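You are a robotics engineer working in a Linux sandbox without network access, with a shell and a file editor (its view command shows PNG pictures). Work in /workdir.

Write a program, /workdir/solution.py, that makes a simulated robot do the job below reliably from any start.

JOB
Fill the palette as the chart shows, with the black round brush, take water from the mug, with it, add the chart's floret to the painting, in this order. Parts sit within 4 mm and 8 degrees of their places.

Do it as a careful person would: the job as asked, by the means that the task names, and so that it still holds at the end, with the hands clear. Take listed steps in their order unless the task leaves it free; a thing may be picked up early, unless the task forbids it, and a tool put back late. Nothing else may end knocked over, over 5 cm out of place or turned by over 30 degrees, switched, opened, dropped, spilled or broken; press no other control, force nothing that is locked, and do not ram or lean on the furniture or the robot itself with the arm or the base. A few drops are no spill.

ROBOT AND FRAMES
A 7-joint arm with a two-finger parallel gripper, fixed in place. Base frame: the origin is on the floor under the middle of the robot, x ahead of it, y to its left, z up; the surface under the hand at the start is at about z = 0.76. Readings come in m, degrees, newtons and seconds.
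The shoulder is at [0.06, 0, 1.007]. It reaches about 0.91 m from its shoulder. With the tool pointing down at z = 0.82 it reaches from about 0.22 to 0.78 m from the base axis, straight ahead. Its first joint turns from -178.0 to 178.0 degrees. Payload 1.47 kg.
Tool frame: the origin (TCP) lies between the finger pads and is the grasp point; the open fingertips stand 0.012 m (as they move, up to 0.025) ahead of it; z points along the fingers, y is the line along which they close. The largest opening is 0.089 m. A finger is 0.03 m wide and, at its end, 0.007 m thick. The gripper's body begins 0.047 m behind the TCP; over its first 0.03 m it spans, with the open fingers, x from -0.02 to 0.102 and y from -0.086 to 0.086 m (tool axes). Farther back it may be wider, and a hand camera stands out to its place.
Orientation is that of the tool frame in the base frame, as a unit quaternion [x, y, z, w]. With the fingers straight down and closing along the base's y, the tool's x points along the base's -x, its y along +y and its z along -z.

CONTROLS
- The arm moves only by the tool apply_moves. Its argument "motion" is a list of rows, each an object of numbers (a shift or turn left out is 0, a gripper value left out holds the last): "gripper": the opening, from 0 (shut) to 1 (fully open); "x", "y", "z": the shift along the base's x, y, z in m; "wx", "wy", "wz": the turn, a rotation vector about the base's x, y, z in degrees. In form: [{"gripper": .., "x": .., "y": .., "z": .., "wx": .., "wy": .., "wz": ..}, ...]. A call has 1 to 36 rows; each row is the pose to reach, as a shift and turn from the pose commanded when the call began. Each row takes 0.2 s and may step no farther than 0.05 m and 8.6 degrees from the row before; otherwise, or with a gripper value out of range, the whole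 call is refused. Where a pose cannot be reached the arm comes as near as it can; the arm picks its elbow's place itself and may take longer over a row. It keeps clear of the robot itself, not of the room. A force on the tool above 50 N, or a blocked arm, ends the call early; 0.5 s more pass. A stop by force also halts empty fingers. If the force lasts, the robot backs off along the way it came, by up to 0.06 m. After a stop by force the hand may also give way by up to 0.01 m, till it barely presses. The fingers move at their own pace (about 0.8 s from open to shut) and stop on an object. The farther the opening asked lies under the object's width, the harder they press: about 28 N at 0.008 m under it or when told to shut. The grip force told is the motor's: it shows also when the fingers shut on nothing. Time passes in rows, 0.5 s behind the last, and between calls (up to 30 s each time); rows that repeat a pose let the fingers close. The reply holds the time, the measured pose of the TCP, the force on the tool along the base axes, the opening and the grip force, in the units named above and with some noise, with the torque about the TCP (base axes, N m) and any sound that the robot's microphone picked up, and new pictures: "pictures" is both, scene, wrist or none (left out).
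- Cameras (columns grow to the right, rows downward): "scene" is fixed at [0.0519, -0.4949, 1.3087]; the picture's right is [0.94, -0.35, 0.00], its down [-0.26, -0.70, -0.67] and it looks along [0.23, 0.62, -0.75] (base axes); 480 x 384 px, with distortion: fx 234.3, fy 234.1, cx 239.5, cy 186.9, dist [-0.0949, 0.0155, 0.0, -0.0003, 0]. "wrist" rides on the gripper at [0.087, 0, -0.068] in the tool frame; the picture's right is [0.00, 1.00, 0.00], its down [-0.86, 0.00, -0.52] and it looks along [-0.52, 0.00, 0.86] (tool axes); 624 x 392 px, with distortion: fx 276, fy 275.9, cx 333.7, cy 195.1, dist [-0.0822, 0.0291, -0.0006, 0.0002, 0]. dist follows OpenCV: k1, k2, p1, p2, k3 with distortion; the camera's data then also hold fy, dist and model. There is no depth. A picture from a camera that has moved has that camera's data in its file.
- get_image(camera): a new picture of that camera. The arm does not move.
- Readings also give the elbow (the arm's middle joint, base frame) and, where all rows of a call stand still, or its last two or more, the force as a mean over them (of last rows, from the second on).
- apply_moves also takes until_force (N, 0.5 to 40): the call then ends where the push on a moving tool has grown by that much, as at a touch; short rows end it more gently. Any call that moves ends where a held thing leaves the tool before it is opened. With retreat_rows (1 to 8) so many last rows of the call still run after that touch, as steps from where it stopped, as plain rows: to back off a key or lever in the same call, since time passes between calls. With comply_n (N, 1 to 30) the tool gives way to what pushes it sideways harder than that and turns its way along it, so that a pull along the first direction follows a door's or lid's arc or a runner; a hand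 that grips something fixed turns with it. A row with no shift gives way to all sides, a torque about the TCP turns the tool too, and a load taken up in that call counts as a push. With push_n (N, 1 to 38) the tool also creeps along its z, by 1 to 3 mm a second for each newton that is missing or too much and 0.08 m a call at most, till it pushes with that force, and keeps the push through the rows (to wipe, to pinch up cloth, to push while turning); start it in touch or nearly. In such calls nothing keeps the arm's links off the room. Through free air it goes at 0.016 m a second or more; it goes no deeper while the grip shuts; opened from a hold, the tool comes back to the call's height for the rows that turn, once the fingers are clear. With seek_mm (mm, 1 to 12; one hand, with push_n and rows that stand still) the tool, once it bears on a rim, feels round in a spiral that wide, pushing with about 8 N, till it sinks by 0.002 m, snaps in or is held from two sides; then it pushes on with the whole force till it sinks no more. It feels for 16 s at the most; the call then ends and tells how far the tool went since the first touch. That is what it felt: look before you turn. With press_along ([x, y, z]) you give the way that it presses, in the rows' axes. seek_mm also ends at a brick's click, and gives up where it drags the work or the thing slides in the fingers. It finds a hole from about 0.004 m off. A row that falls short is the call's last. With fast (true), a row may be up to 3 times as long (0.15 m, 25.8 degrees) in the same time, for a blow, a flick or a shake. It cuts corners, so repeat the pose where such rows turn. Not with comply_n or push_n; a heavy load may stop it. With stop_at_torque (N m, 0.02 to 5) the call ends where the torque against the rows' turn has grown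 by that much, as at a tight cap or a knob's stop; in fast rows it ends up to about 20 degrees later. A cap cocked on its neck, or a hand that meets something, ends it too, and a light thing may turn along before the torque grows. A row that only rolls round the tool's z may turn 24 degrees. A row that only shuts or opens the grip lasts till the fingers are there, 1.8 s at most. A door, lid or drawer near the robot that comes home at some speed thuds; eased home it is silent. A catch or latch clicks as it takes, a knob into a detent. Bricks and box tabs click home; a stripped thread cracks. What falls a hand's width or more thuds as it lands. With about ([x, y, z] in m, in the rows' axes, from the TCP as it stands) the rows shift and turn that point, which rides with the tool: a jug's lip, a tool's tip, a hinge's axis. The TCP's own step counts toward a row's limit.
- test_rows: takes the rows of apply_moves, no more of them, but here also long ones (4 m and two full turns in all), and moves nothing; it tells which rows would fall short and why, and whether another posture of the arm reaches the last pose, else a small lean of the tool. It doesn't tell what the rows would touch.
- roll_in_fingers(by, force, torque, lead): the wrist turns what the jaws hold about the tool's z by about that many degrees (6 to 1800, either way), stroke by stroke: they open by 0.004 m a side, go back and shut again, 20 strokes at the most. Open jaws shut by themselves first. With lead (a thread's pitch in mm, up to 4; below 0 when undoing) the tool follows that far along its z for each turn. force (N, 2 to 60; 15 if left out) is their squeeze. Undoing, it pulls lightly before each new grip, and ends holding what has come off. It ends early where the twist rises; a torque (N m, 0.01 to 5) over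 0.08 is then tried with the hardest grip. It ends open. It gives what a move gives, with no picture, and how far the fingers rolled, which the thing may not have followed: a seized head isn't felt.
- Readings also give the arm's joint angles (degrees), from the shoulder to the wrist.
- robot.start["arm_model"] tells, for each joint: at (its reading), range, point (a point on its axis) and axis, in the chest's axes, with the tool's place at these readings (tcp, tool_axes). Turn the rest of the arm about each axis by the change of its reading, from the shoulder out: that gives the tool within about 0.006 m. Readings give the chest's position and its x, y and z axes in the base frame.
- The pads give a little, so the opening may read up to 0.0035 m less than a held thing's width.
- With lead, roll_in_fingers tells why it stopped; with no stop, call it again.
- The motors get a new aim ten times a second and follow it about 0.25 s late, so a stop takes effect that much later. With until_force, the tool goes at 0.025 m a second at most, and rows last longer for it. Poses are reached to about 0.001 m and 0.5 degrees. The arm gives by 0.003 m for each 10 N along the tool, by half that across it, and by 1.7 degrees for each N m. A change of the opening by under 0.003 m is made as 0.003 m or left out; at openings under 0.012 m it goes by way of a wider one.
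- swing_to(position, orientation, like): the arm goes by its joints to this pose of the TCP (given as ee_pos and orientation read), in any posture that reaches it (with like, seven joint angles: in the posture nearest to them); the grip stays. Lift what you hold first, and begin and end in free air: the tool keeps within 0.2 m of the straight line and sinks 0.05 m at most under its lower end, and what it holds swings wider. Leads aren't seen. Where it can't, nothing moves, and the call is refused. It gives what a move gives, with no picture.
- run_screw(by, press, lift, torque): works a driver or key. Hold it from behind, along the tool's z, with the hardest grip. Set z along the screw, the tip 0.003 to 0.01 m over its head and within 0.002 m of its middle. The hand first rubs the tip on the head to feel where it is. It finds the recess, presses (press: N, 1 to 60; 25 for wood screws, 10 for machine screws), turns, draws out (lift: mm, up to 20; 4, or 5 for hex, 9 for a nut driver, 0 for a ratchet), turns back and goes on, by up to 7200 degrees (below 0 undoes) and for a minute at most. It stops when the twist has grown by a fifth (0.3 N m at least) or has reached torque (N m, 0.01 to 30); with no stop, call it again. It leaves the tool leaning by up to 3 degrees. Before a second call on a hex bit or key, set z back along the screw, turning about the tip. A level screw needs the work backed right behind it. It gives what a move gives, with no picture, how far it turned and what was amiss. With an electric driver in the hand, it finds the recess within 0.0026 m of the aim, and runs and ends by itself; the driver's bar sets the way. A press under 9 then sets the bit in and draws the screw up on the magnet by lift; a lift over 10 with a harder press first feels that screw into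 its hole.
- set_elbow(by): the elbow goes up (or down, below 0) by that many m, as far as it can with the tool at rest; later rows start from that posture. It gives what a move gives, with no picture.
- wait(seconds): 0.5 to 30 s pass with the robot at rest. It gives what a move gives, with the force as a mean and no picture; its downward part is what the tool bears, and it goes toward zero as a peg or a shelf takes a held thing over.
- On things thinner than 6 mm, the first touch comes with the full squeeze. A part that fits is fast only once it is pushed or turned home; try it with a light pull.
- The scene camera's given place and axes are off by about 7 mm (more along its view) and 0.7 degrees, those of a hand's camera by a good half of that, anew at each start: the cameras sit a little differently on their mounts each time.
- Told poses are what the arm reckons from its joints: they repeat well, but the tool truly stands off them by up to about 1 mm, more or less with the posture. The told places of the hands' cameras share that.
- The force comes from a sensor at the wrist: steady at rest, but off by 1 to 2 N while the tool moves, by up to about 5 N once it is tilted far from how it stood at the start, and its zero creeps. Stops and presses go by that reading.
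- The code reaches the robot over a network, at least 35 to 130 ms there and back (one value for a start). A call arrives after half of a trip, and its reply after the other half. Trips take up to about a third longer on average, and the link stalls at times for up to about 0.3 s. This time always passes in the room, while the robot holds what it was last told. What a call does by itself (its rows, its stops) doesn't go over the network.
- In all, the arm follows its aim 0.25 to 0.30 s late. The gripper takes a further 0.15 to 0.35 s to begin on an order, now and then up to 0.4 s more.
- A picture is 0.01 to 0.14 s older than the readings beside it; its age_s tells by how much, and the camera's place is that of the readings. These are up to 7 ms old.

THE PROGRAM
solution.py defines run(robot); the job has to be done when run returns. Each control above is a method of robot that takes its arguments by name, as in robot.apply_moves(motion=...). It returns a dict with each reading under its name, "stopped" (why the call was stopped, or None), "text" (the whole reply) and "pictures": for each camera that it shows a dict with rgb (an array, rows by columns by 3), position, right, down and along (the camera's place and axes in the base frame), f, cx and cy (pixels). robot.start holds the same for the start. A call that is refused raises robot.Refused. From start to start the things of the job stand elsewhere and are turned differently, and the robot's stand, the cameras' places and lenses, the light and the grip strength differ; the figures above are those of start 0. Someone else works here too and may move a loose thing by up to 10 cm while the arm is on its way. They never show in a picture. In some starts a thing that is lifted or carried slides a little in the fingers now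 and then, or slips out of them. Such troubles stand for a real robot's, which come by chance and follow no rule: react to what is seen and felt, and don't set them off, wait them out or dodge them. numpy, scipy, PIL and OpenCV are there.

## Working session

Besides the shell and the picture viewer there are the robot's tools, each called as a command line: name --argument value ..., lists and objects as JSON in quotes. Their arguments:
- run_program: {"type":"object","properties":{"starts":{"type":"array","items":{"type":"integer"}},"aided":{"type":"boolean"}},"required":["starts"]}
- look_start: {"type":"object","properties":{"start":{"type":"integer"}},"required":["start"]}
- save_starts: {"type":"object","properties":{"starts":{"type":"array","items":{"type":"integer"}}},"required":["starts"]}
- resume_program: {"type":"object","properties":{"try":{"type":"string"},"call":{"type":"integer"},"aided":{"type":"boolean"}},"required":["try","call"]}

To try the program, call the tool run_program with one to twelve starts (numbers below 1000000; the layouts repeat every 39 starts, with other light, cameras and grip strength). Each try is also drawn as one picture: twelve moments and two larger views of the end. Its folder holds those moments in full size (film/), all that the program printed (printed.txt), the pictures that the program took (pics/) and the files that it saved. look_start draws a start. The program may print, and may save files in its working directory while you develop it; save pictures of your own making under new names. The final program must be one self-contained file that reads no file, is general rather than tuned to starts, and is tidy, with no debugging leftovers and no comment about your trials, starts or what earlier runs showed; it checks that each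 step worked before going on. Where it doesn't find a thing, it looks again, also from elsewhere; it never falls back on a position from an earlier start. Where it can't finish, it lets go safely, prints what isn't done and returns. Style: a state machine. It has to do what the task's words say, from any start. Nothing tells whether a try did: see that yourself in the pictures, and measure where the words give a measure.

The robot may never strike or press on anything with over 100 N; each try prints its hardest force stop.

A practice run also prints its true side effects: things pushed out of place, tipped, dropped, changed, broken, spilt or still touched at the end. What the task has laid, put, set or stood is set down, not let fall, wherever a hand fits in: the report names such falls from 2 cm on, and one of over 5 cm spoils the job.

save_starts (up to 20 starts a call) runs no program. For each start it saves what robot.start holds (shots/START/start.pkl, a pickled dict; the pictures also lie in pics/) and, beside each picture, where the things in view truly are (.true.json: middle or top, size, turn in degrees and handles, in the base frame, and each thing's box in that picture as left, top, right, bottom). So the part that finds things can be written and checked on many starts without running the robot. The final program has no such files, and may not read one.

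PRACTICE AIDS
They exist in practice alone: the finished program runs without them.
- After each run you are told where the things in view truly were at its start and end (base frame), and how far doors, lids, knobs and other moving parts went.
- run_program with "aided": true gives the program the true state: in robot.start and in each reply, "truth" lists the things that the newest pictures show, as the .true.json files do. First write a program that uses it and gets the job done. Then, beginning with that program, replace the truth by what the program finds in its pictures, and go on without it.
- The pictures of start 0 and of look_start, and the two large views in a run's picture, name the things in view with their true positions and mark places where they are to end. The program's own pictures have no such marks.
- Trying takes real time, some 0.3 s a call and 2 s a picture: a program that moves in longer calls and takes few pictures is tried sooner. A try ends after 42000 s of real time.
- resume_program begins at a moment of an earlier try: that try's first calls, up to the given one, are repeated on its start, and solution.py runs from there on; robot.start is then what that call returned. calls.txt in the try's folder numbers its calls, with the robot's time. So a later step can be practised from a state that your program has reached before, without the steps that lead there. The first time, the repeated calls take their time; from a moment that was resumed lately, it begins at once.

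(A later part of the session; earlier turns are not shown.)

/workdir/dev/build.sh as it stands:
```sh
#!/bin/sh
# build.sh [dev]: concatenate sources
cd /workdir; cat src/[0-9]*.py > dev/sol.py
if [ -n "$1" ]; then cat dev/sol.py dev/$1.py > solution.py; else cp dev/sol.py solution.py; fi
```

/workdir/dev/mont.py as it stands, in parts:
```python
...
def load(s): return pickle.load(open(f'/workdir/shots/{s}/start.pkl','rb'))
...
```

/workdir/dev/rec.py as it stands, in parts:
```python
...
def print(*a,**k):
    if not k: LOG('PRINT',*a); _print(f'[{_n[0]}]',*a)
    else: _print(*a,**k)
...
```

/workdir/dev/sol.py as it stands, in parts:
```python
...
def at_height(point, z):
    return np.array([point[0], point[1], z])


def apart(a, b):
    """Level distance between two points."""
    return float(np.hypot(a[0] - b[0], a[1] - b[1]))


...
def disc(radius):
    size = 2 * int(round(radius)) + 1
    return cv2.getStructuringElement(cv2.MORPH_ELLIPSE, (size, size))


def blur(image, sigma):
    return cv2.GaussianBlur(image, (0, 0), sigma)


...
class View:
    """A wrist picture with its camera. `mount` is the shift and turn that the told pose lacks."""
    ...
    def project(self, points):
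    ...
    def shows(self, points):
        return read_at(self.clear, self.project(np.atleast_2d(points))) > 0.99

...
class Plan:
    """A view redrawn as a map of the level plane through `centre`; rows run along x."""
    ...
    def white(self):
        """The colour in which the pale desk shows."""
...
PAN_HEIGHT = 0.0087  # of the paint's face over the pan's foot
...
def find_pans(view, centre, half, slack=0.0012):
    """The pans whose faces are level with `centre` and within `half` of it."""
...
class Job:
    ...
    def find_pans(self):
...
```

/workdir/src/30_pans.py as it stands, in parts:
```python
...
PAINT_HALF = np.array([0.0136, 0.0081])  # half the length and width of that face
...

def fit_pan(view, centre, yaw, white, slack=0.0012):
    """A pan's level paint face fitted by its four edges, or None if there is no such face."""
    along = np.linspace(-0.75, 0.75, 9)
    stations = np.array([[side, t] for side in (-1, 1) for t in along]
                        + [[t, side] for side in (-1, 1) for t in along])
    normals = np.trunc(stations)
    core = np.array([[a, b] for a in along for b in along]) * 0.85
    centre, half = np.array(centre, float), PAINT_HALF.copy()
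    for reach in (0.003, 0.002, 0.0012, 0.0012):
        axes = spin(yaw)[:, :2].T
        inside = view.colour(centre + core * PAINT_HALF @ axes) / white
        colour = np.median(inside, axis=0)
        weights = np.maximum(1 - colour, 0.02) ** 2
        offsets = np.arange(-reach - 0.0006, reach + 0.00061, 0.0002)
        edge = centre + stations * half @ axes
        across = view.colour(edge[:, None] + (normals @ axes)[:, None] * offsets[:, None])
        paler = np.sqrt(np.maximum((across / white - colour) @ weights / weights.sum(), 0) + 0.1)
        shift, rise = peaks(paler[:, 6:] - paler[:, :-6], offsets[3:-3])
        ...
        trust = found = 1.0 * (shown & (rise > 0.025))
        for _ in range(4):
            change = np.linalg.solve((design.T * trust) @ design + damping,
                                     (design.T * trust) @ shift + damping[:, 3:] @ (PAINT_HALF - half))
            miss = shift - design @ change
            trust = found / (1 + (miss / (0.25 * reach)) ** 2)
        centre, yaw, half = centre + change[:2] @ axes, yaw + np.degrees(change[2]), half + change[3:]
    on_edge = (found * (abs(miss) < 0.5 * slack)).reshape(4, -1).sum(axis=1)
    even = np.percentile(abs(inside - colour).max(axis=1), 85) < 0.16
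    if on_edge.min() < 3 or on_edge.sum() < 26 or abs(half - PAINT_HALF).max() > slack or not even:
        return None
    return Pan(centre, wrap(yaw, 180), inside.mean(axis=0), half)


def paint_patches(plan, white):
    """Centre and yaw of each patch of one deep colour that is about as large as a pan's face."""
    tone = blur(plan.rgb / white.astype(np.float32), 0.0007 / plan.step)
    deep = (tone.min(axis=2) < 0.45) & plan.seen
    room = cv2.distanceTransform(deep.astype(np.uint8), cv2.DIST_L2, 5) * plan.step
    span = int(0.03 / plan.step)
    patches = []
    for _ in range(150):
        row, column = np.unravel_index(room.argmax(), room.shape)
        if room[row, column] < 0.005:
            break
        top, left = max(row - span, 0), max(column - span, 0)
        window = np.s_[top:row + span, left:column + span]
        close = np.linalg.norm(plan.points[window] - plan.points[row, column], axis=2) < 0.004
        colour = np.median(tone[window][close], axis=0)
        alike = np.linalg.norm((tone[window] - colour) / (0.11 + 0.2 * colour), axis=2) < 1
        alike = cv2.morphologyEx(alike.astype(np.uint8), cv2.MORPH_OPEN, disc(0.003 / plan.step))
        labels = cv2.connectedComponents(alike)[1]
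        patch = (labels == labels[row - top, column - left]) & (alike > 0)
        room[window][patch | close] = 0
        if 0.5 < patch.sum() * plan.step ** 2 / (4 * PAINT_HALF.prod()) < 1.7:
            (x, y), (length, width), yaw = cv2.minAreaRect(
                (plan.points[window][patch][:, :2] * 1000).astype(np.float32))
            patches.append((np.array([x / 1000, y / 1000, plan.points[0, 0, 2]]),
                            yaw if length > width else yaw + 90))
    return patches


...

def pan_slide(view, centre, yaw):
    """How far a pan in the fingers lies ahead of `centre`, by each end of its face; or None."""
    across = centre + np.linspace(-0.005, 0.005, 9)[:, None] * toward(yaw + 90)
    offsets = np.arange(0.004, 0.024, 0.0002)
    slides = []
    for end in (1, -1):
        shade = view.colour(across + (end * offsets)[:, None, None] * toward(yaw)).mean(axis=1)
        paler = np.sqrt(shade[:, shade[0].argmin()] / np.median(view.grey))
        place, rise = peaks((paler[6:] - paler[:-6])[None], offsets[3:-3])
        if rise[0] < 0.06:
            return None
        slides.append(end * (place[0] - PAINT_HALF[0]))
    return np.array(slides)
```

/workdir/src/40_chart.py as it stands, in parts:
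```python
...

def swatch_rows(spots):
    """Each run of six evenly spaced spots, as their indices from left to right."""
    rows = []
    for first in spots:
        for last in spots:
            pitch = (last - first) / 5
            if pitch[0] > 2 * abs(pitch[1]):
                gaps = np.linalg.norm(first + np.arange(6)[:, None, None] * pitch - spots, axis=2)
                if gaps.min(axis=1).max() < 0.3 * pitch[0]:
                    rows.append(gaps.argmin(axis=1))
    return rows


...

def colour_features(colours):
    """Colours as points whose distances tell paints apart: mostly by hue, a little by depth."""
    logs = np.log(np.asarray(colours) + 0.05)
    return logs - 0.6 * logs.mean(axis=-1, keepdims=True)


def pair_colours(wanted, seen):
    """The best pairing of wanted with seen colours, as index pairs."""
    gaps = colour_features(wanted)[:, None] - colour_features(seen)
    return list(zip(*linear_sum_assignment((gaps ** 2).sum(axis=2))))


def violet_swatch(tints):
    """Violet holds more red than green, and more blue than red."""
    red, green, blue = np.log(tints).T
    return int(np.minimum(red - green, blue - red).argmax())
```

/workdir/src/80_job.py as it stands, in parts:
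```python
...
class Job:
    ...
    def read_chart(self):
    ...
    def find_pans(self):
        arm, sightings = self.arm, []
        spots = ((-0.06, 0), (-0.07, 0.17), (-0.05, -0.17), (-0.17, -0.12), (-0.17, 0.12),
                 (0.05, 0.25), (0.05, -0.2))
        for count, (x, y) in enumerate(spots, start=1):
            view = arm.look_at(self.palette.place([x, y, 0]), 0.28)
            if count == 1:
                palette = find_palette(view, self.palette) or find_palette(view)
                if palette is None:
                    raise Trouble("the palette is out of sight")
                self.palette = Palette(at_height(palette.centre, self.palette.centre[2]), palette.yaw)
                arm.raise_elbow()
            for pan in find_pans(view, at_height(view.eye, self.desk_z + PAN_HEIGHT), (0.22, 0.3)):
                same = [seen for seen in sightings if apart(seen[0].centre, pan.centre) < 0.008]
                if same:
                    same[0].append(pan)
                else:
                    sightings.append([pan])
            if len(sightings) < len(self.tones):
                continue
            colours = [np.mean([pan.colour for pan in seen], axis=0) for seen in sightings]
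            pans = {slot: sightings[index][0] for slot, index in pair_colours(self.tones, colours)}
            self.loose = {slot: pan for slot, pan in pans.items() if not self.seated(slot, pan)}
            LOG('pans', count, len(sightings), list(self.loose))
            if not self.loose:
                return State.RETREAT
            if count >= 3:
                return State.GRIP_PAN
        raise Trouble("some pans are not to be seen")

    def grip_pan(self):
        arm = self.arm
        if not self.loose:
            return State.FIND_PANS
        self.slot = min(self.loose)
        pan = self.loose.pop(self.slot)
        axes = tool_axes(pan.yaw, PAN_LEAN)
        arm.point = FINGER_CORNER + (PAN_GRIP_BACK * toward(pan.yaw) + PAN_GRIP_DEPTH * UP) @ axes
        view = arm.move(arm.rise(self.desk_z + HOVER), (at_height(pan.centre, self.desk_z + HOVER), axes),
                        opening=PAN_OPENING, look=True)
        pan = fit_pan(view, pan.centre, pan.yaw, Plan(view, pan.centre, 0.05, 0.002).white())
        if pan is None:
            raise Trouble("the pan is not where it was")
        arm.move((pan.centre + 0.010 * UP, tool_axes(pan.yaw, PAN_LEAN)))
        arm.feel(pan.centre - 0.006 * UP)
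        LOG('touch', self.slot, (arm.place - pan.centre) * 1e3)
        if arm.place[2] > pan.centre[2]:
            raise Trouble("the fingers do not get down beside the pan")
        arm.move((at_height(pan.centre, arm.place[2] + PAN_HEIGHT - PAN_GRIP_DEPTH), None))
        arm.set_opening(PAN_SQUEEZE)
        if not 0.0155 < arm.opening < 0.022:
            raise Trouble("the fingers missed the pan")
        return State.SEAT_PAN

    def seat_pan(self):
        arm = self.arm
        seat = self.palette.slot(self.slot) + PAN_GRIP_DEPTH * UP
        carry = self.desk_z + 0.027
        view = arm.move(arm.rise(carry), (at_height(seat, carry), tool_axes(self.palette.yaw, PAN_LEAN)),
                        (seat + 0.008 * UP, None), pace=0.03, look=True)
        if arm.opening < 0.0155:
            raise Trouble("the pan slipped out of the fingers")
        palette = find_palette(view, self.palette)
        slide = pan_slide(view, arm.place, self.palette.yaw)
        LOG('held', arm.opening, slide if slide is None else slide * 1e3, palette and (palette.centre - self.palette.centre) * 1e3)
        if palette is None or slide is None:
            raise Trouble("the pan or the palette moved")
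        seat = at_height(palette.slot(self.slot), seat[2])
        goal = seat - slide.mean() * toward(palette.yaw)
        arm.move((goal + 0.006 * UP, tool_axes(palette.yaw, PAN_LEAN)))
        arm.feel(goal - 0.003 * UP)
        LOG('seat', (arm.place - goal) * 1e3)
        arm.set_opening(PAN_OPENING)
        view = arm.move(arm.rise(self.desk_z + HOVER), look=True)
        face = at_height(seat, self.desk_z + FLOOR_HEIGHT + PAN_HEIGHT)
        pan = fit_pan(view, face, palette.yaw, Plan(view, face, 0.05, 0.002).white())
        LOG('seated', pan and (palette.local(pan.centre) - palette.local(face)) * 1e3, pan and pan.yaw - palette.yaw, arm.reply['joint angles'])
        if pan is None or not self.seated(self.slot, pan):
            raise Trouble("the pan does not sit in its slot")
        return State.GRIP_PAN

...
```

run_program --starts '[0,1,2,4]' --aided true

```text
start 0: the program ran to its end; ended at 88 s after 35 calls; force stops 0; side effects: none; picture: runs/010_start0/film.png
truly, at the start (base frame, m): lemon yellow paint pan middle [0.561, 0.207, 0.764], turned -106.0 degrees; yellow ochre paint pan middle [0.557, -0.158, 0.764], turned -93.0 degrees; orange paint pan middle [0.482, -0.162, 0.764], turned -91.0 degrees; scarlet paint pan middle [0.637, 0.253, 0.764], turned -103.0 degrees; rose paint pan middle [0.552, -0.107, 0.764], turned -97.0 degrees; violet paint pan middle [0.617, 0.214, 0.764], turned -86.0 degrees; ultramarine paint pan middle [0.63, -0.182, 0.764], turned -105.0 degrees; turquoise paint pan middle [0.479, 0.256, 0.764], turned -88.0 degrees; sap green paint pan middle [0.649, -0.135, 0.764], turned -77.0 degrees; burnt sienna paint pan middle [0.511, 0.205, 0.764], turned -92.0 degrees; blue grey paint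 pan middle [0.554, 0.25, 0.764], turned -108.0 degrees; lamp black paint pan middle [0.476, -0.118, 0.764], turned -90.0 degrees; black round brush middle [0.755, -0.006, 0.774], turned -57.0 degrees; marbled mug middle [0.786, -0.195, 0.812], turned -80.0 degrees; begun flower painting middle [0.8, 0.047, 0.769], its own corners [[0.728, 0.125, 0.769], [0.701, 0.009, 0.769], [0.871, -0.031, 0.769], [0.898, 0.085, 0.769]], 100% lying open; blotting cloth middle [0.588, -0.337, 0.763], its own corners [[0.496, -0.258, 0.763], [0.508, -0.425, 0.763], [0.675, -0.414, 0.766], [0.663, -0.248, 0.763]], 100% lying open
truly, at the end (base frame, m): lemon yellow paint pan middle [0.561, 0.207, 0.764], turned -106.0 degrees; yellow ochre paint pan middle [0.613, 0.144, 0.766], turned -101.0 degrees; orange paint pan middle [0.482, -0.162, 0.764], turned -91.0 degrees; scarlet paint pan middle [0.637, 0.253, 0.764], turned -103.0 degrees; rose paint pan middle [0.552, -0.107, 0.764], turned -97.0 degrees; violet paint pan middle [0.617, 0.214, 0.764], turned -86.0 degrees; ultramarine paint pan middle [0.63, -0.182, 0.764], turned -105.0 degrees; turquoise paint pan middle [0.479, 0.256, 0.764], turned -88.0 degrees; sap green paint pan middle [0.649, -0.135, 0.764], turned -77.0 degrees; burnt sienna paint pan middle [0.511, 0.205, 0.764], turned -92.0 degrees; blue grey paint pan middle [0.554, 0.25, 0.764], turned -108.0 degrees; lamp black paint pan middle [0.476, -0.118, 0.764], turned -90.0 degrees; black round brush middle [0.755, -0.006, 0.774], turned -57.0 degrees; marbled mug middle [0.786, -0.195, 0.812], turned -80.0 degrees; begun flower painting middle [0.8, 0.047, 0.769], its own corners [[0.728, 0.125, 0.769], [0.701, 0.009, 0.769], [0.871, -0.031, 0.769], [0.898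, 0.085, 0.769]], 100% lying open; dark red round brush middle [0.739, -0.155, 0.783], turned -38.0 degrees
truly, parts that move: palette lid turns from 0 (shut) to 180 (open) degrees: 180 at the start, 180 to 180 on the way, 180 at the end
[13] GRIP_PAN: the pan is not where it was
[20] FIND_PANS: some pans are not to be seen

start 1: the program ran to its end; ended at 57 s after 20 calls; force stops 0; side effects: none; picture: runs/010_start1/film.png
truly, at the start (base frame, m): lemon yellow paint pan middle [0.579, 0.175, 0.764], turned -90.0 degrees; yellow ochre paint pan middle [0.558, -0.224, 0.764], turned -112.0 degrees; orange paint pan middle [0.5, -0.247, 0.764], turned -119.0 degrees; scarlet paint pan middle [0.641, 0.211, 0.764], turned -95.0 degrees; rose paint pan middle [0.552, -0.165, 0.764], turned -89.0 degrees; violet paint pan middle [0.631, 0.171, 0.764], turned -89.0 degrees; ultramarine paint pan middle [0.619, -0.24, 0.764], turned -105.0 degrees; turquoise paint pan middle [0.478, 0.232, 0.764], turned -74.0 degrees; sap green paint pan middle [0.607, -0.16, 0.764], turned -92.0 degrees; burnt sienna paint pan middle [0.483, 0.181, 0.764], turned -95.0 degrees; blue grey paint pan middle [0.558, 0.218, 0.764], turned -99.0 degrees; lamp black paint pan middle [0.483, -0.163, 0.764], turned -84.0 degrees; black round brush middle [0.755, -0.056, 0.774], turned -57.0 degrees; marbled mug middle [0.765, -0.218, 0.812], turned -98.0 degrees; begun flower painting middle [0.799, -0.003, 0.769], its own corners [[0.728, 0.075, 0.769], [0.701, -0.041, 0.769], [0.871, -0.081, 0.769], [0.898, 0.035, 0.769]], 100% lying open; eraser middle [0.58, 0.27, 0.766], turned -20.0 degrees
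truly, at the end (base frame, m): lemon yellow paint pan middle [0.579, 0.175, 0.764], turned -90.0 degrees; yellow ochre paint pan middle [0.558, -0.224, 0.764], turned -112.0 degrees; orange paint pan middle [0.5, -0.247, 0.764], turned -119.0 degrees; rose paint pan middle [0.552, -0.165, 0.764], turned -89.0 degrees; violet paint pan middle [0.631, 0.171, 0.764], turned -89.0 degrees; ultramarine paint pan middle [0.619, -0.24, 0.764], turned -105.0 degrees; turquoise paint pan middle [0.478, 0.232, 0.764], turned -74.0 degrees; sap green paint pan middle [0.607, -0.16, 0.764], turned -92.0 degrees; burnt sienna paint pan middle [0.483, 0.181, 0.764], turned -95.0 degrees; blue grey paint pan middle [0.558, 0.218, 0.764], turned -99.0 degrees; lamp black paint pan middle [0.483, -0.163, 0.764], turned -84.0 degrees; black round brush middle [0.755, -0.056, 0.774], turned -57.0 degrees; marbled mug middle [0.765, -0.218, 0.812], turned -98.0 degrees; begun flower painting middle [0.799, -0.003, 0.769], its own corners [[0.728, 0.075, 0.769], [0.701, -0.041, 0.769], [0.871, -0.081, 0.769], [0.898, 0.035, 0.769]], 100% lying open; dark red round brush middle [0.734, -0.165, 0.783], turned -56.0 degrees; blotting cloth middle [0.588, -0.387, 0.763], its own corners [[0.496, -0.308, 0.763], [0.508, -0.475, 0.763], [0.675, -0.464, 0.766], [0.663, -0.298, 0.763]], 100% lying open
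truly, parts that move: palette lid turns from 0 (shut) to 180 (open) degrees: 180 at the start, 180 to 180 on the way, 180 at the end
[13] FIND_PANS: some pans are not to be seen

start 2: the program ran to its end; ended at 59 s after 20 calls; force stops 0; side effects: none; picture: runs/010_start2/film.png
truly, at the start (base frame, m): lemon yellow paint pan middle [0.52, 0.323, 0.764], turned -82.0 degrees; yellow ochre paint pan middle [0.51, -0.083, 0.764], turned -98.0 degrees; orange paint pan middle [0.432, -0.079, 0.764], turned -103.0 degrees; scarlet paint pan middle [0.581, 0.358, 0.764], turned -80.0 degrees; rose paint pan middle [0.508, -0.005, 0.764], turned -70.0 degrees; violet paint pan middle [0.594, 0.309, 0.764], turned -110.0 degrees; ultramarine paint pan middle [0.571, -0.089, 0.764], turned -81.0 degrees; turquoise paint pan middle [0.461, 0.372, 0.764], turned -86.0 degrees; sap green paint pan middle [0.568, -0.005, 0.764], turned -99.0 degrees; burnt sienna paint pan middle [0.433, 0.316, 0.764], turned -59.0 degrees; blue grey paint pan middle [0.517, 0.369, 0.764], turned -86.0 degrees; lamp black paint pan middle [0.456, -0.034, 0.764], turned -95.0 degrees; black round brush middle [0.705, 0.094, 0.774], turned -57.0 degrees; marbled mug middle [0.723, -0.088, 0.812], turned -88.0 degrees; begun flower painting middle [0.75, 0.147, 0.769], its own corners [[0.678, 0.225, 0.769], [0.651, 0.109, 0.769], [0.821, 0.069, 0.769], [0.848, 0.185, 0.769]], 100% lying open; blotting cloth middle [0.538, -0.237, 0.763], its own corners [[0.446, -0.158, 0.763], [0.458, -0.325, 0.763], [0.625, -0.314, 0.766], [0.613, -0.148, 0.763]], 100% lying open
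truly, at the end (base frame, m): lemon yellow paint pan middle [0.52, 0.323, 0.764], turned -82.0 degrees; yellow ochre paint pan middle [0.51, -0.083, 0.764], turned -98.0 degrees; orange paint pan middle [0.432, -0.079, 0.764], turned -103.0 degrees; scarlet paint pan middle [0.581, 0.358, 0.764], turned -80.0 degrees; rose paint pan middle [0.508, -0.005, 0.764], turned -70.0 degrees; violet paint pan middle [0.594, 0.309, 0.764], turned -110.0 degrees; ultramarine paint pan middle [0.571, -0.089, 0.764], turned -81.0 degrees; turquoise paint pan middle [0.461, 0.372, 0.764], turned -86.0 degrees; sap green paint pan middle [0.568, -0.005, 0.764], turned -99.0 degrees; burnt sienna paint pan middle [0.433, 0.316, 0.764], turned -59.0 degrees; blue grey paint pan middle [0.517, 0.369, 0.764], turned -86.0 degrees; lamp black paint pan middle [0.456, -0.034, 0.764], turned -95.0 degrees; black round brush middle [0.705, 0.094, 0.774], turned -57.0 degrees; marbled mug middle [0.723, -0.088, 0.812], turned -88.0 degrees; begun flower painting middle [0.75, 0.147, 0.769], its own corners [[0.678, 0.225, 0.769], [0.651, 0.109, 0.769], [0.821, 0.069, 0.769], [0.848, 0.185, 0.769]], 100% lying open; dark red round brush middle [0.683, -0.042, 0.783], turned -46.0 degrees
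truly, parts that move: palette lid turns from 0 (shut) to 180 (open) degrees: 180 at the start, 180 to 180 on the way, 180 at the end
[13] FIND_PANS: some pans are not to be seen

start 4: the program ran to its end; ended at 58 s after 21 calls; force stops 0; side effects: none; picture: runs/010_start4/film.png
truly, at the start (base frame, m): lemon yellow paint pan middle [0.566, 0.179, 0.764], turned -96.0 degrees; yellow ochre paint pan middle [0.559, -0.246, 0.764], turned -88.0 degrees; orange paint pan middle [0.482, -0.247, 0.764], turned -60.0 degrees; scarlet paint pan middle [0.628, 0.21, 0.764], turned -94.0 degrees; rose paint pan middle [0.557, -0.192, 0.764], turned -64.0 degrees; violet paint pan middle [0.633, 0.17, 0.764], turned -90.0 degrees; ultramarine paint pan middle [0.625, -0.209, 0.764], turned -83.0 degrees; turquoise paint pan middle [0.485, 0.207, 0.764], turned -74.0 degrees; sap green paint pan middle [0.631, -0.16, 0.764], turned -106.0 degrees; burnt sienna paint pan middle [0.5, 0.158, 0.764], turned -92.0 degrees; blue grey paint pan middle [0.563, 0.221, 0.764], turned -95.0 degrees; lamp black paint pan middle [0.484, -0.16, 0.764], turned -87.0 degrees; black round brush middle [0.755, -0.056, 0.774], turned -57.0 degrees; marbled mug middle [0.784, -0.229, 0.812], turned -85.0 degrees; begun flower painting middle [0.799, -0.003, 0.769], its own corners [[0.728, 0.075, 0.769], [0.701, -0.041, 0.769], [0.871, -0.081, 0.769], [0.898, 0.035, 0.769]], 100% lying open; folding palette middle [0.574, 0.003, 0.766], turned -101.0 degrees
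truly, at the end (base frame, m): lemon yellow paint pan middle [0.566, 0.179, 0.764], turned -96.0 degrees; yellow ochre paint pan middle [0.559, -0.246, 0.764], turned -88.0 degrees; orange paint pan middle [0.482, -0.247, 0.764], turned -60.0 degrees; scarlet paint pan middle [0.628, 0.21, 0.764], turned -94.0 degrees; rose paint pan middle [0.557, -0.192, 0.764], turned -64.0 degrees; violet paint pan middle [0.633, 0.17, 0.764], turned -90.0 degrees; ultramarine paint pan middle [0.625, -0.209, 0.764], turned -83.0 degrees; turquoise paint pan middle [0.485, 0.207, 0.764], turned -74.0 degrees; sap green paint pan middle [0.631, -0.16, 0.764], turned -106.0 degrees; burnt sienna paint pan middle [0.5, 0.158, 0.764], turned -92.0 degrees; blue grey paint pan middle [0.563, 0.221, 0.764], turned -95.0 degrees; lamp black paint pan middle [0.484, -0.16, 0.764], turned -87.0 degrees; black round brush middle [0.755, -0.056, 0.774], turned -57.0 degrees; marbled mug middle [0.784, -0.229, 0.812], turned -85.0 degrees; begun flower painting middle [0.799, -0.003, 0.769], its own corners [[0.728, 0.075, 0.769], [0.701, -0.041, 0.769], [0.871, -0.081, 0.769], [0.898, 0.035, 0.769]], 100% lying open; dark red round brush middle [0.741, -0.185, 0.783], turned -43.0 degrees
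truly, parts that move: palette lid turns from 0 (shut) to 180 (open) degrees: 180 at the start, 180 to 180 on the way, 180 at the end
[13] FIND_PANS: some pans are not to be seen
```

```bash
cd /workdir && cat runs/010_start0/log.txt; cat > dev/t6.py <<'E'
import pickle,glob,time,sys,re,collections
from sol import *
np.set_printoptions(suppress=True,precision=3,linewidth=170)
L=lambda f:pickle.load(open(f,'rb'))
def mount(d):
    try: return np.array(re.search(r'cal \[(.*?)\]',open(d+'/log.txt').read()).group(1).split(),float)/1e3
    except Exception: return np.zeros(6)
if __name__=='__main__':
  C={};miss=collections.Counter();crops=[];fps=[]
  for f in sorted(sum([glob.glob(a) for a in sys.argv[1:]],[])):
    r=L(f); v=View(r,mount(f.rsplit('/',1)[0]))
    T={t['name']:t for t in r['truth'] if t['name'].endswith('pan')}
    pans=find_pans(v,at_height(v.eye,.76+PAN_HEIGHT),(0.22,0.3)); got=set()
    crop=lambda c:cv2.resize(cv2.getRectSubPix(v.rgb.astype(np.uint8),(50,50),tuple(map(float,v.project(np.array(c))))),None,fx=3,fy=3,interpolation=cv2.INTER_CUBIC)
    for q in pans:
        n=min(T,key=lambda n:apart(T[n]['centre'],q.centre))
        if apart(T[n]['centre'],q.centre)>0.012: print('FP',f[5:],q.centre,q.colour,q.half*1e3);fps.append(crop(q.centre));continue
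        got.add(n); C.setdefault(n,[]).append(np.r_[q.colour,q.half*1e3])
    for n,t in T.items():
        c=at_height(t['centre'],.769)
        if n not in got and v.shows(c+np.array([[a,b,0] for a in(-.018,0,.018) for b in(-.014,0,.014)])).all() and (abs(c-v.eye)[:2]<[.2,.28]).all(): miss[n]+=1; crops.append(crop(c))
  for n,c in C.items(): c=np.array(c); print(n[:10],len(c),'miss',miss[n],c.mean(0),c.std(0))
  print(miss)
  ims=(crops[::max(1,len(crops)//24)][:24]+[np.zeros((150,150,3),np.uint8)]*24)[:24]+(fps+[np.zeros((150,150,3),np.uint8)]*12)[:12]
  cv2.imwrite('v/a.png',np.vstack([np.hstack(ims[i:i+12]) for i in (0,12,24)])[...,::-1])
E
python3 dev/t6.py 'runs/010*/*find_pans.pkl'
```

```text
[5,10] cal [-0.56 -0.57  1.7  -1.76  5.41  1.62] Palette(centre=array([0.57, 0.05, 0.77]), yaw=-10.943551902784797) 0.00019401329692466914 0.7655525141597043
[8,14] pans 2 12 [np.int64(0), np.int64(1), np.int64(2), np.int64(3), np.int64(4), np.int64(5), np.int64(6), np.int64(7), np.int64(8), np.int64(9), np.int64(10), np.int64(11)]
[9,15] pans 3 12 [np.int64(0), np.int64(1), np.int64(2), np.int64(3), np.int64(4), np.int64(5), np.int64(6), np.int64(7), np.int64(8), np.int64(9), np.int64(10), np.int64(11)]
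[10,18] touch 0 [-0.43 -0.47 -2.08]
[11,21] held 0.0189 [ 0.64 -0.99] [0.26 0.44 0.39]
[11,23] seat [0.4  0.04 0.12]
[12,25] seated [ 0.36 -0.12  0.  ] -0.9418449169971996 [-37.7, 37.5, 59.6, 116.5, -67.4, 42.7, 74.4]
[13,26] PRINT GRIP_PAN: the pan is not where it was
[20,34] PRINT FIND_PANS: some pans are not to be seen
FP 010_start0/008_find_pans.pkl [ 0.534 -0.055  0.769] [0.438 0.446 0.447] [14.063  7.942]
lamp black 18 miss 0 [ 0.169  0.169  0.174 13.597  8.092] [0.022 0.024 0.023 0.328 0.309]
turquoise  14 miss 0 [ 0.14   0.261  0.352 13.71   7.982] [0.012 0.011 0.009 0.281 0.324]
burnt sien 17 miss 0 [ 0.284  0.146  0.138 13.62   7.987] [0.009 0.014 0.015 0.311 0.349]
violet pai 11 miss 0 [ 0.229  0.192  0.477 13.6    8.043] [0.014 0.018 0.008 0.298 0.276]
blue grey  18 miss 0 [ 0.142  0.152  0.182 13.631  7.942] [0.016 0.015 0.013 0.3   0.315]
sap green  14 miss 0 [ 0.206  0.28   0.196 13.591  8.111] [0.024 0.019 0.027 0.3   0.289]
ultramarin 14 miss 0 [ 0.212  0.218  0.48  13.654  8.119] [0.021 0.021 0.019 0.272 0.264]
scarlet pa 10 miss 0 [ 0.561  0.166  0.168 13.67   8.039] [0.009 0.015 0.015 0.303 0.313]
orange pai 17 miss 2 [ 0.751  0.324  0.221 13.624  8.183] [0.018 0.014 0.02  0.187 0.204]
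rose paint 21 miss 0 [ 0.639  0.227  0.297 13.663  8.082] [0.018 0.026 0.02  0.276 0.257]
yellow och 20 miss 0 [ 0.592  0.387  0.237 13.751  8.169] [0.033 0.017 0.023 0.234 0.246]
Counter({'lemon yellow paint pan': 19, 'orange paint pan': 2})
```

View /workdir/v/a.png

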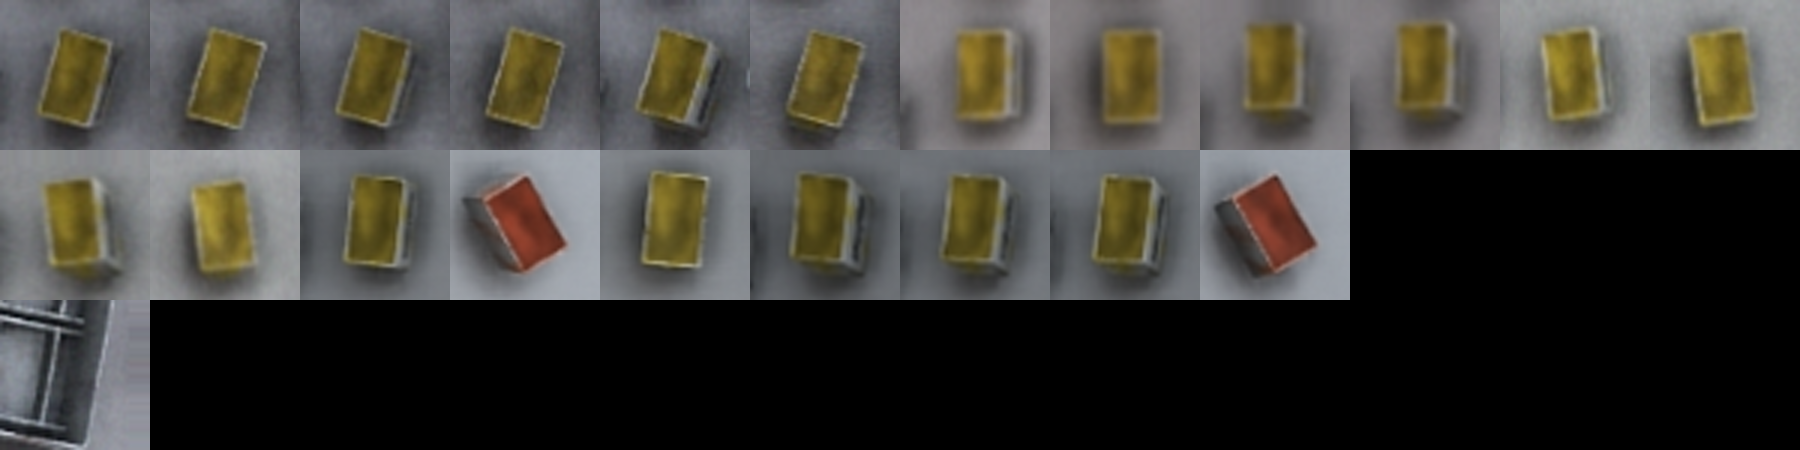

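```bash
cd /workdir && python3 - <<'E'
s=open('src/30_pans.py').read()
s=s.replace("even = np.percentile(abs(inside - colour).max(axis=1), 85) < 0.16","even = np.percentile((abs(inside - colour) / (0.09 + 0.3 * colour)).max(axis=1), 85) < 1")
s=s.replace("(0.11 + 0.2 * colour)","(0.09 + 0.45 * colour)")
open('src/30_pans.py','w').write(s)
E
sh dev/build.sh rec; python3 dev/t6.py 'runs/010*/*find_pans.pkl' 'runs/006*/left.pkl' 'runs/006*/right.pkl' 'runs/006*/survey.pkl'
```

```text
FP 006_start13/survey.pkl [ 0.573 -0.199  0.769] [0.224 0.225 0.492] [13.697  8.645]
FP 006_start13/survey.pkl [ 0.583 -0.142  0.769] [0.227 0.287 0.214] [13.621  8.395]
FP 010_start0/015_find_pans.pkl [0.698 0.046 0.769] [0.313 0.25  0.312] [13.903  8.172]
turquoise  35 miss 0 [ 0.142  0.26   0.35  13.704  8.012] [0.011 0.009 0.009 0.311 0.313]
violet pai 34 miss 0 [ 0.228  0.192  0.471 13.659  8.028] [0.017 0.021 0.013 0.306 0.326]
scarlet pa 31 miss 0 [ 0.561  0.167  0.169 13.706  8.059] [0.011 0.015 0.015 0.296 0.315]
blue grey  39 miss 0 [ 0.145  0.155  0.185 13.671  7.955] [0.014 0.013 0.012 0.324 0.334]
lemon yell 42 miss 0 [ 0.844  0.718  0.243 13.771  8.138] [0.024 0.02  0.015 0.252 0.22 ]
orange pai 40 miss 2 [ 0.755  0.32   0.213 13.692  8.228] [0.019 0.011 0.016 0.231 0.205]
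rose paint 41 miss 4 [ 0.647  0.218  0.291 13.687  8.096] [0.018 0.018 0.014 0.298 0.257]
yellow och 41 miss 2 [ 0.587  0.381  0.229 13.804  8.193] [0.025 0.013 0.017 0.294 0.234]
ultramarin 37 miss 1 [ 0.218  0.223  0.486 13.701  8.127] [0.018 0.018 0.018 0.322 0.299]
sap green  37 miss 1 [ 0.211  0.284  0.2   13.626  8.101] [0.02  0.016 0.021 0.341 0.274]
lamp black 31 miss 0 [ 0.165  0.165  0.169 13.559  8.034] [0.019 0.02  0.019 0.35  0.316]
burnt sien 29 miss 0 [ 0.284  0.146  0.138 13.566  7.953] [0.009 0.012 0.013 0.331 0.341]
Counter({'rose paint pan': 4, 'yellow ochre paint pan': 2, 'orange paint pan': 2, 'ultramarine paint pan': 1, 'sap green paint pan': 1})
```

```bash
cd /workdir && python3 - <<'E'
s=open('src/30_pans.py').read()
a=s.index('def paint_patches'); b=s.index('def pan_slide')
s=s[:a]+'''def colour_features(colours):
    """Colours as points whose distances tell paints apart: mostly by hue, a little by depth."""
    logs = np.log(np.asarray(colours) + 0.05)
    return logs - 0.6 * logs.mean(axis=-1, keepdims=True)


def paint_patches(plan, white):
    """Centre and yaw of each patch of one deep colour that is about as large as a pan's face."""
    tone = blur(plan.rgb / white.astype(np.float32), 0.0007 / plan.step)
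    features = colour_features(tone)
    deep = (tone.min(axis=2) < 0.42) & plan.seen
    room = cv2.distanceTransform(deep.astype(np.uint8), cv2.DIST_L2, 5) * plan.step
    span = int(0.03 / plan.step)
    patches = []
    for _ in range(200):
        row, column = np.unravel_index(room.argmax(), room.shape)
        if room[row, column] < 0.005:
            break
        top, left = max(row - span, 0), max(column - span, 0)
        window = np.s_[top:row + span, left:column + span]
        close = np.linalg.norm(plan.points[window] - plan.points[row, column], axis=2) < 0.004
        unlike = np.linalg.norm(features[window] - np.median(features[window][close], axis=0), axis=2)
        room[window][close] = 0
        for limit in (0.28, 0.42):
            alike = cv2.morphologyEx((unlike < limit).astype(np.uint8), cv2.MORPH_OPEN,
                                     disc(0.003 / plan.step))
            labels = cv2.connectedComponents(alike)[1]
            patch = (labels == labels[row - top, column - left]) & (alike > 0)
            room[window][patch & (unlike < 0.28)] = 0
            if 0.5 < patch.sum() * plan.step ** 2 / (4 * PAINT_HALF.prod()) < 1.7:
                (x, y), (length, width), yaw = cv2.minAreaRect(
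                    (plan.points[window][patch][:, :2] * 1000).astype(np.float32))
                patches.append((np.array([x / 1000, y / 1000, plan.points[0, 0, 2]]),
                                yaw if length > width else yaw + 90))
    return patches


def find_pans(view, centre, half, slack=0.0012):
    """The pans whose faces are level with `centre` and within `half` of it."""
    plan = Plan(view, centre, half, 0.001)
    pans = []
    for place, yaw in paint_patches(plan, plan.white()):
        if all(apart(place, other.centre) > 0.012 for other in pans):
            pans += filter(None, [fit_pan(view, place, yaw, slack)])
    return pans


'''+s[b:]
s=s.replace("def fit_pan(view, centre, yaw, white, slack=0.0012):","def fit_pan(view, centre, yaw, slack=0.0012):")
s=s.replace("    centre, half = np.array(centre, float), PAINT_HALF.copy()\n","    centre, half = np.array(centre, float), PAINT_HALF.copy()\n    white = Plan(view, centre, 0.05, 0.002).white()\n")
open('src/30_pans.py','w').write(s)
s=open('src/40_chart.py').read()
a=s.index('def colour_features'); b=s.index('def violet_swatch')
s=s[:a]+'''def pair_colours(wanted, seen):
    """For each wanted colour that is among the seen ones, the index of its match."""
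    gaps = ((colour_features(wanted)[:, None] - colour_features(seen).reshape(-1, 3)) ** 2).sum(axis=2)
    pairs = zip(*linear_sum_assignment(np.minimum(gaps, 0.1)))
    return {int(one): int(match) for one, match in pairs if gaps[one, match] < 0.1}


'''+s[b:]
open('src/40_chart.py','w').write(s)
s=open('src/80_job.py').read()
s=s.replace(", Plan(view, pan.centre, 0.05, 0.002).white())",")").replace(", Plan(view, face, 0.05, 0.002).white())",")")
s=s.replace('''            if len(sightings) < len(self.tones):
                continue
''','').replace('''pair_colours(self.tones, colours)}
''','''pair_colours(self.tones, colours).items()}
            if len(pans) < len(self.tones):
                continue
''')
open('src/80_job.py','w').write(s)
E
sh dev/build.sh rec; cat >> dev/t6.py <<'E'
  tones=read_chart(View(L('runs/009_start1/001_chart.pkl'),np.zeros(6)))[0]
  names='lemon,yellow o,orange,scarlet,rose,violet,ultra,turq,sap,burnt,blue,lamp'.split(',')
  for i,k in enumerate(names):
    c=np.array([v for n,v in C.items() if n.startswith(k)][0])[:,:3]
    g=np.linalg.norm(colour_features(c)[:,None]-colour_features(tones),axis=2)
    print(k,g[:,i].mean().round(2),g[:,i].max().round(2),np.delete(g,i,1).min().round(2),end=' | ')
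E
python3 dev/t6.py 'runs/010*/*find_pans.pkl' 'runs/006*/left.pkl' 'runs/006*/right.pkl' | cut -c1-400 | grep -v 'miss 0'
```

```text
Counter()
lemon 0.12 0.16 0.37 | yellow o 0.11 0.2 0.22 | orange 0.09 0.13 0.27 | scarlet 0.08 0.15 0.23 | rose 0.1 0.18 0.24 | violet 0.07 0.11 0.26 | ultra 0.29 0.36 0.09 | turq 0.05 0.1 0.42 | sap 0.15 0.24 0.3 | burnt 0.09 0.14 0.34 | blue 0.04 0.11 0.08 | lamp 0.07 0.18 0.11 | 
```

```bash
cd /workdir && python3 - <<'E'
s=open('src/40_chart.py').read()
a=s.index('def pair_colours'); b=s.index('def violet_swatch')
s=s[:a]+'''def colour_gaps(wanted, seen):
    """How far each seen colour is from each wanted one, allowing for the grey veil of gloss."""
    veils = np.linspace(-0.004, 0.04, 23)[:, None, None]
    veiled = colour_features(np.maximum(np.asarray(wanted) ** 2.2 + veils, 0) ** (1 / 2.2))
    return np.linalg.norm(veiled[:, :, None] - colour_features(seen).reshape(-1, 3), axis=3).min(axis=0)


def pair_colours(wanted, seen):
    """For each wanted colour that is among the seen ones, the index of its match."""
    gaps = colour_gaps(wanted, seen)
    pairs = zip(*linear_sum_assignment(np.minimum(gaps, SAME_COLOUR) ** 2))
    return {int(one): int(match) for one, match in pairs if gaps[one, match] < SAME_COLOUR}


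'''+s[b:]
s=s.replace("def swatch_rows","SAME_COLOUR = 0.27\n\n\ndef swatch_rows")
open('src/40_chart.py','w').write(s)
s=open('dev/t6.py').read()
s=s.replace("np.linalg.norm(colour_features(c)[:,None]-colour_features(tones),axis=2)","colour_gaps(tones,c).T").replace("np.delete(g,i,1).min()","(np.delete(g,i,1).min(1)-g[:,i]).min()")
open('dev/t6.py','w').write(s)
E
sh dev/build.sh rec; python3 dev/t6.py 'runs/010*/*find_pans.pkl' 'runs/006*/left.pkl' 'runs/006*/right.pkl' | cut -c1-400 | grep -v 'miss 0'
```

```text
Counter()
lemon 0.11 0.15 0.27 | yellow o 0.05 0.09 0.09 | orange 0.08 0.1 0.2 | scarlet 0.07 0.1 0.16 | rose 0.07 0.11 0.09 | violet 0.04 0.06 0.05 | ultra 0.03 0.06 0.02 | turq 0.03 0.04 0.31 | sap 0.05 0.08 0.14 | burnt 0.05 0.07 0.24 | blue 0.02 0.05 0.06 | lamp 0.02 0.04 0.05 | 
```

```bash
cd /workdir
ls runs/007_start3 | tr '\n' ' '; python3 - <<'E'
import pickle,cv2,numpy as np,glob
L=lambda f:pickle.load(open(f,'rb'))
ims=[]
for f in sorted(glob.glob('runs/007_start3/*.pkl')):
    r=L(f)
    if r.get('opening',1)<0.012 and r.get('opening',0)>0.005:
        im=cv2.resize(r['pictures']['wrist']['rgb'][30:160,312:352,::-1],None,fx=4,fy=4,interpolation=cv2.INTER_CUBIC)
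        cv2.putText(im,f.split('/')[-1][:-4],(2,14),0,0.5,(0,0,255)); ims.append(im)
cv2.imwrite('v/a.png',np.hstack(ims[:12]))
E
```

```text
b0.pkl b1.pkl b2.pkl b3.pkl b4.pkl b5.pkl b6.pkl b7.pkl b8.pkl b9.pkl c0.pkl c1.pkl c2.pkl c3.pkl calls.txt d0a.pkl d0b.pkl d1a.pkl d1b.pkl d2a.pkl d2b.pkl d3a.pkl d3b.pkl d4a.pkl d4b.pkl e.pkl film film.png pics printed.txt solution.py 
```

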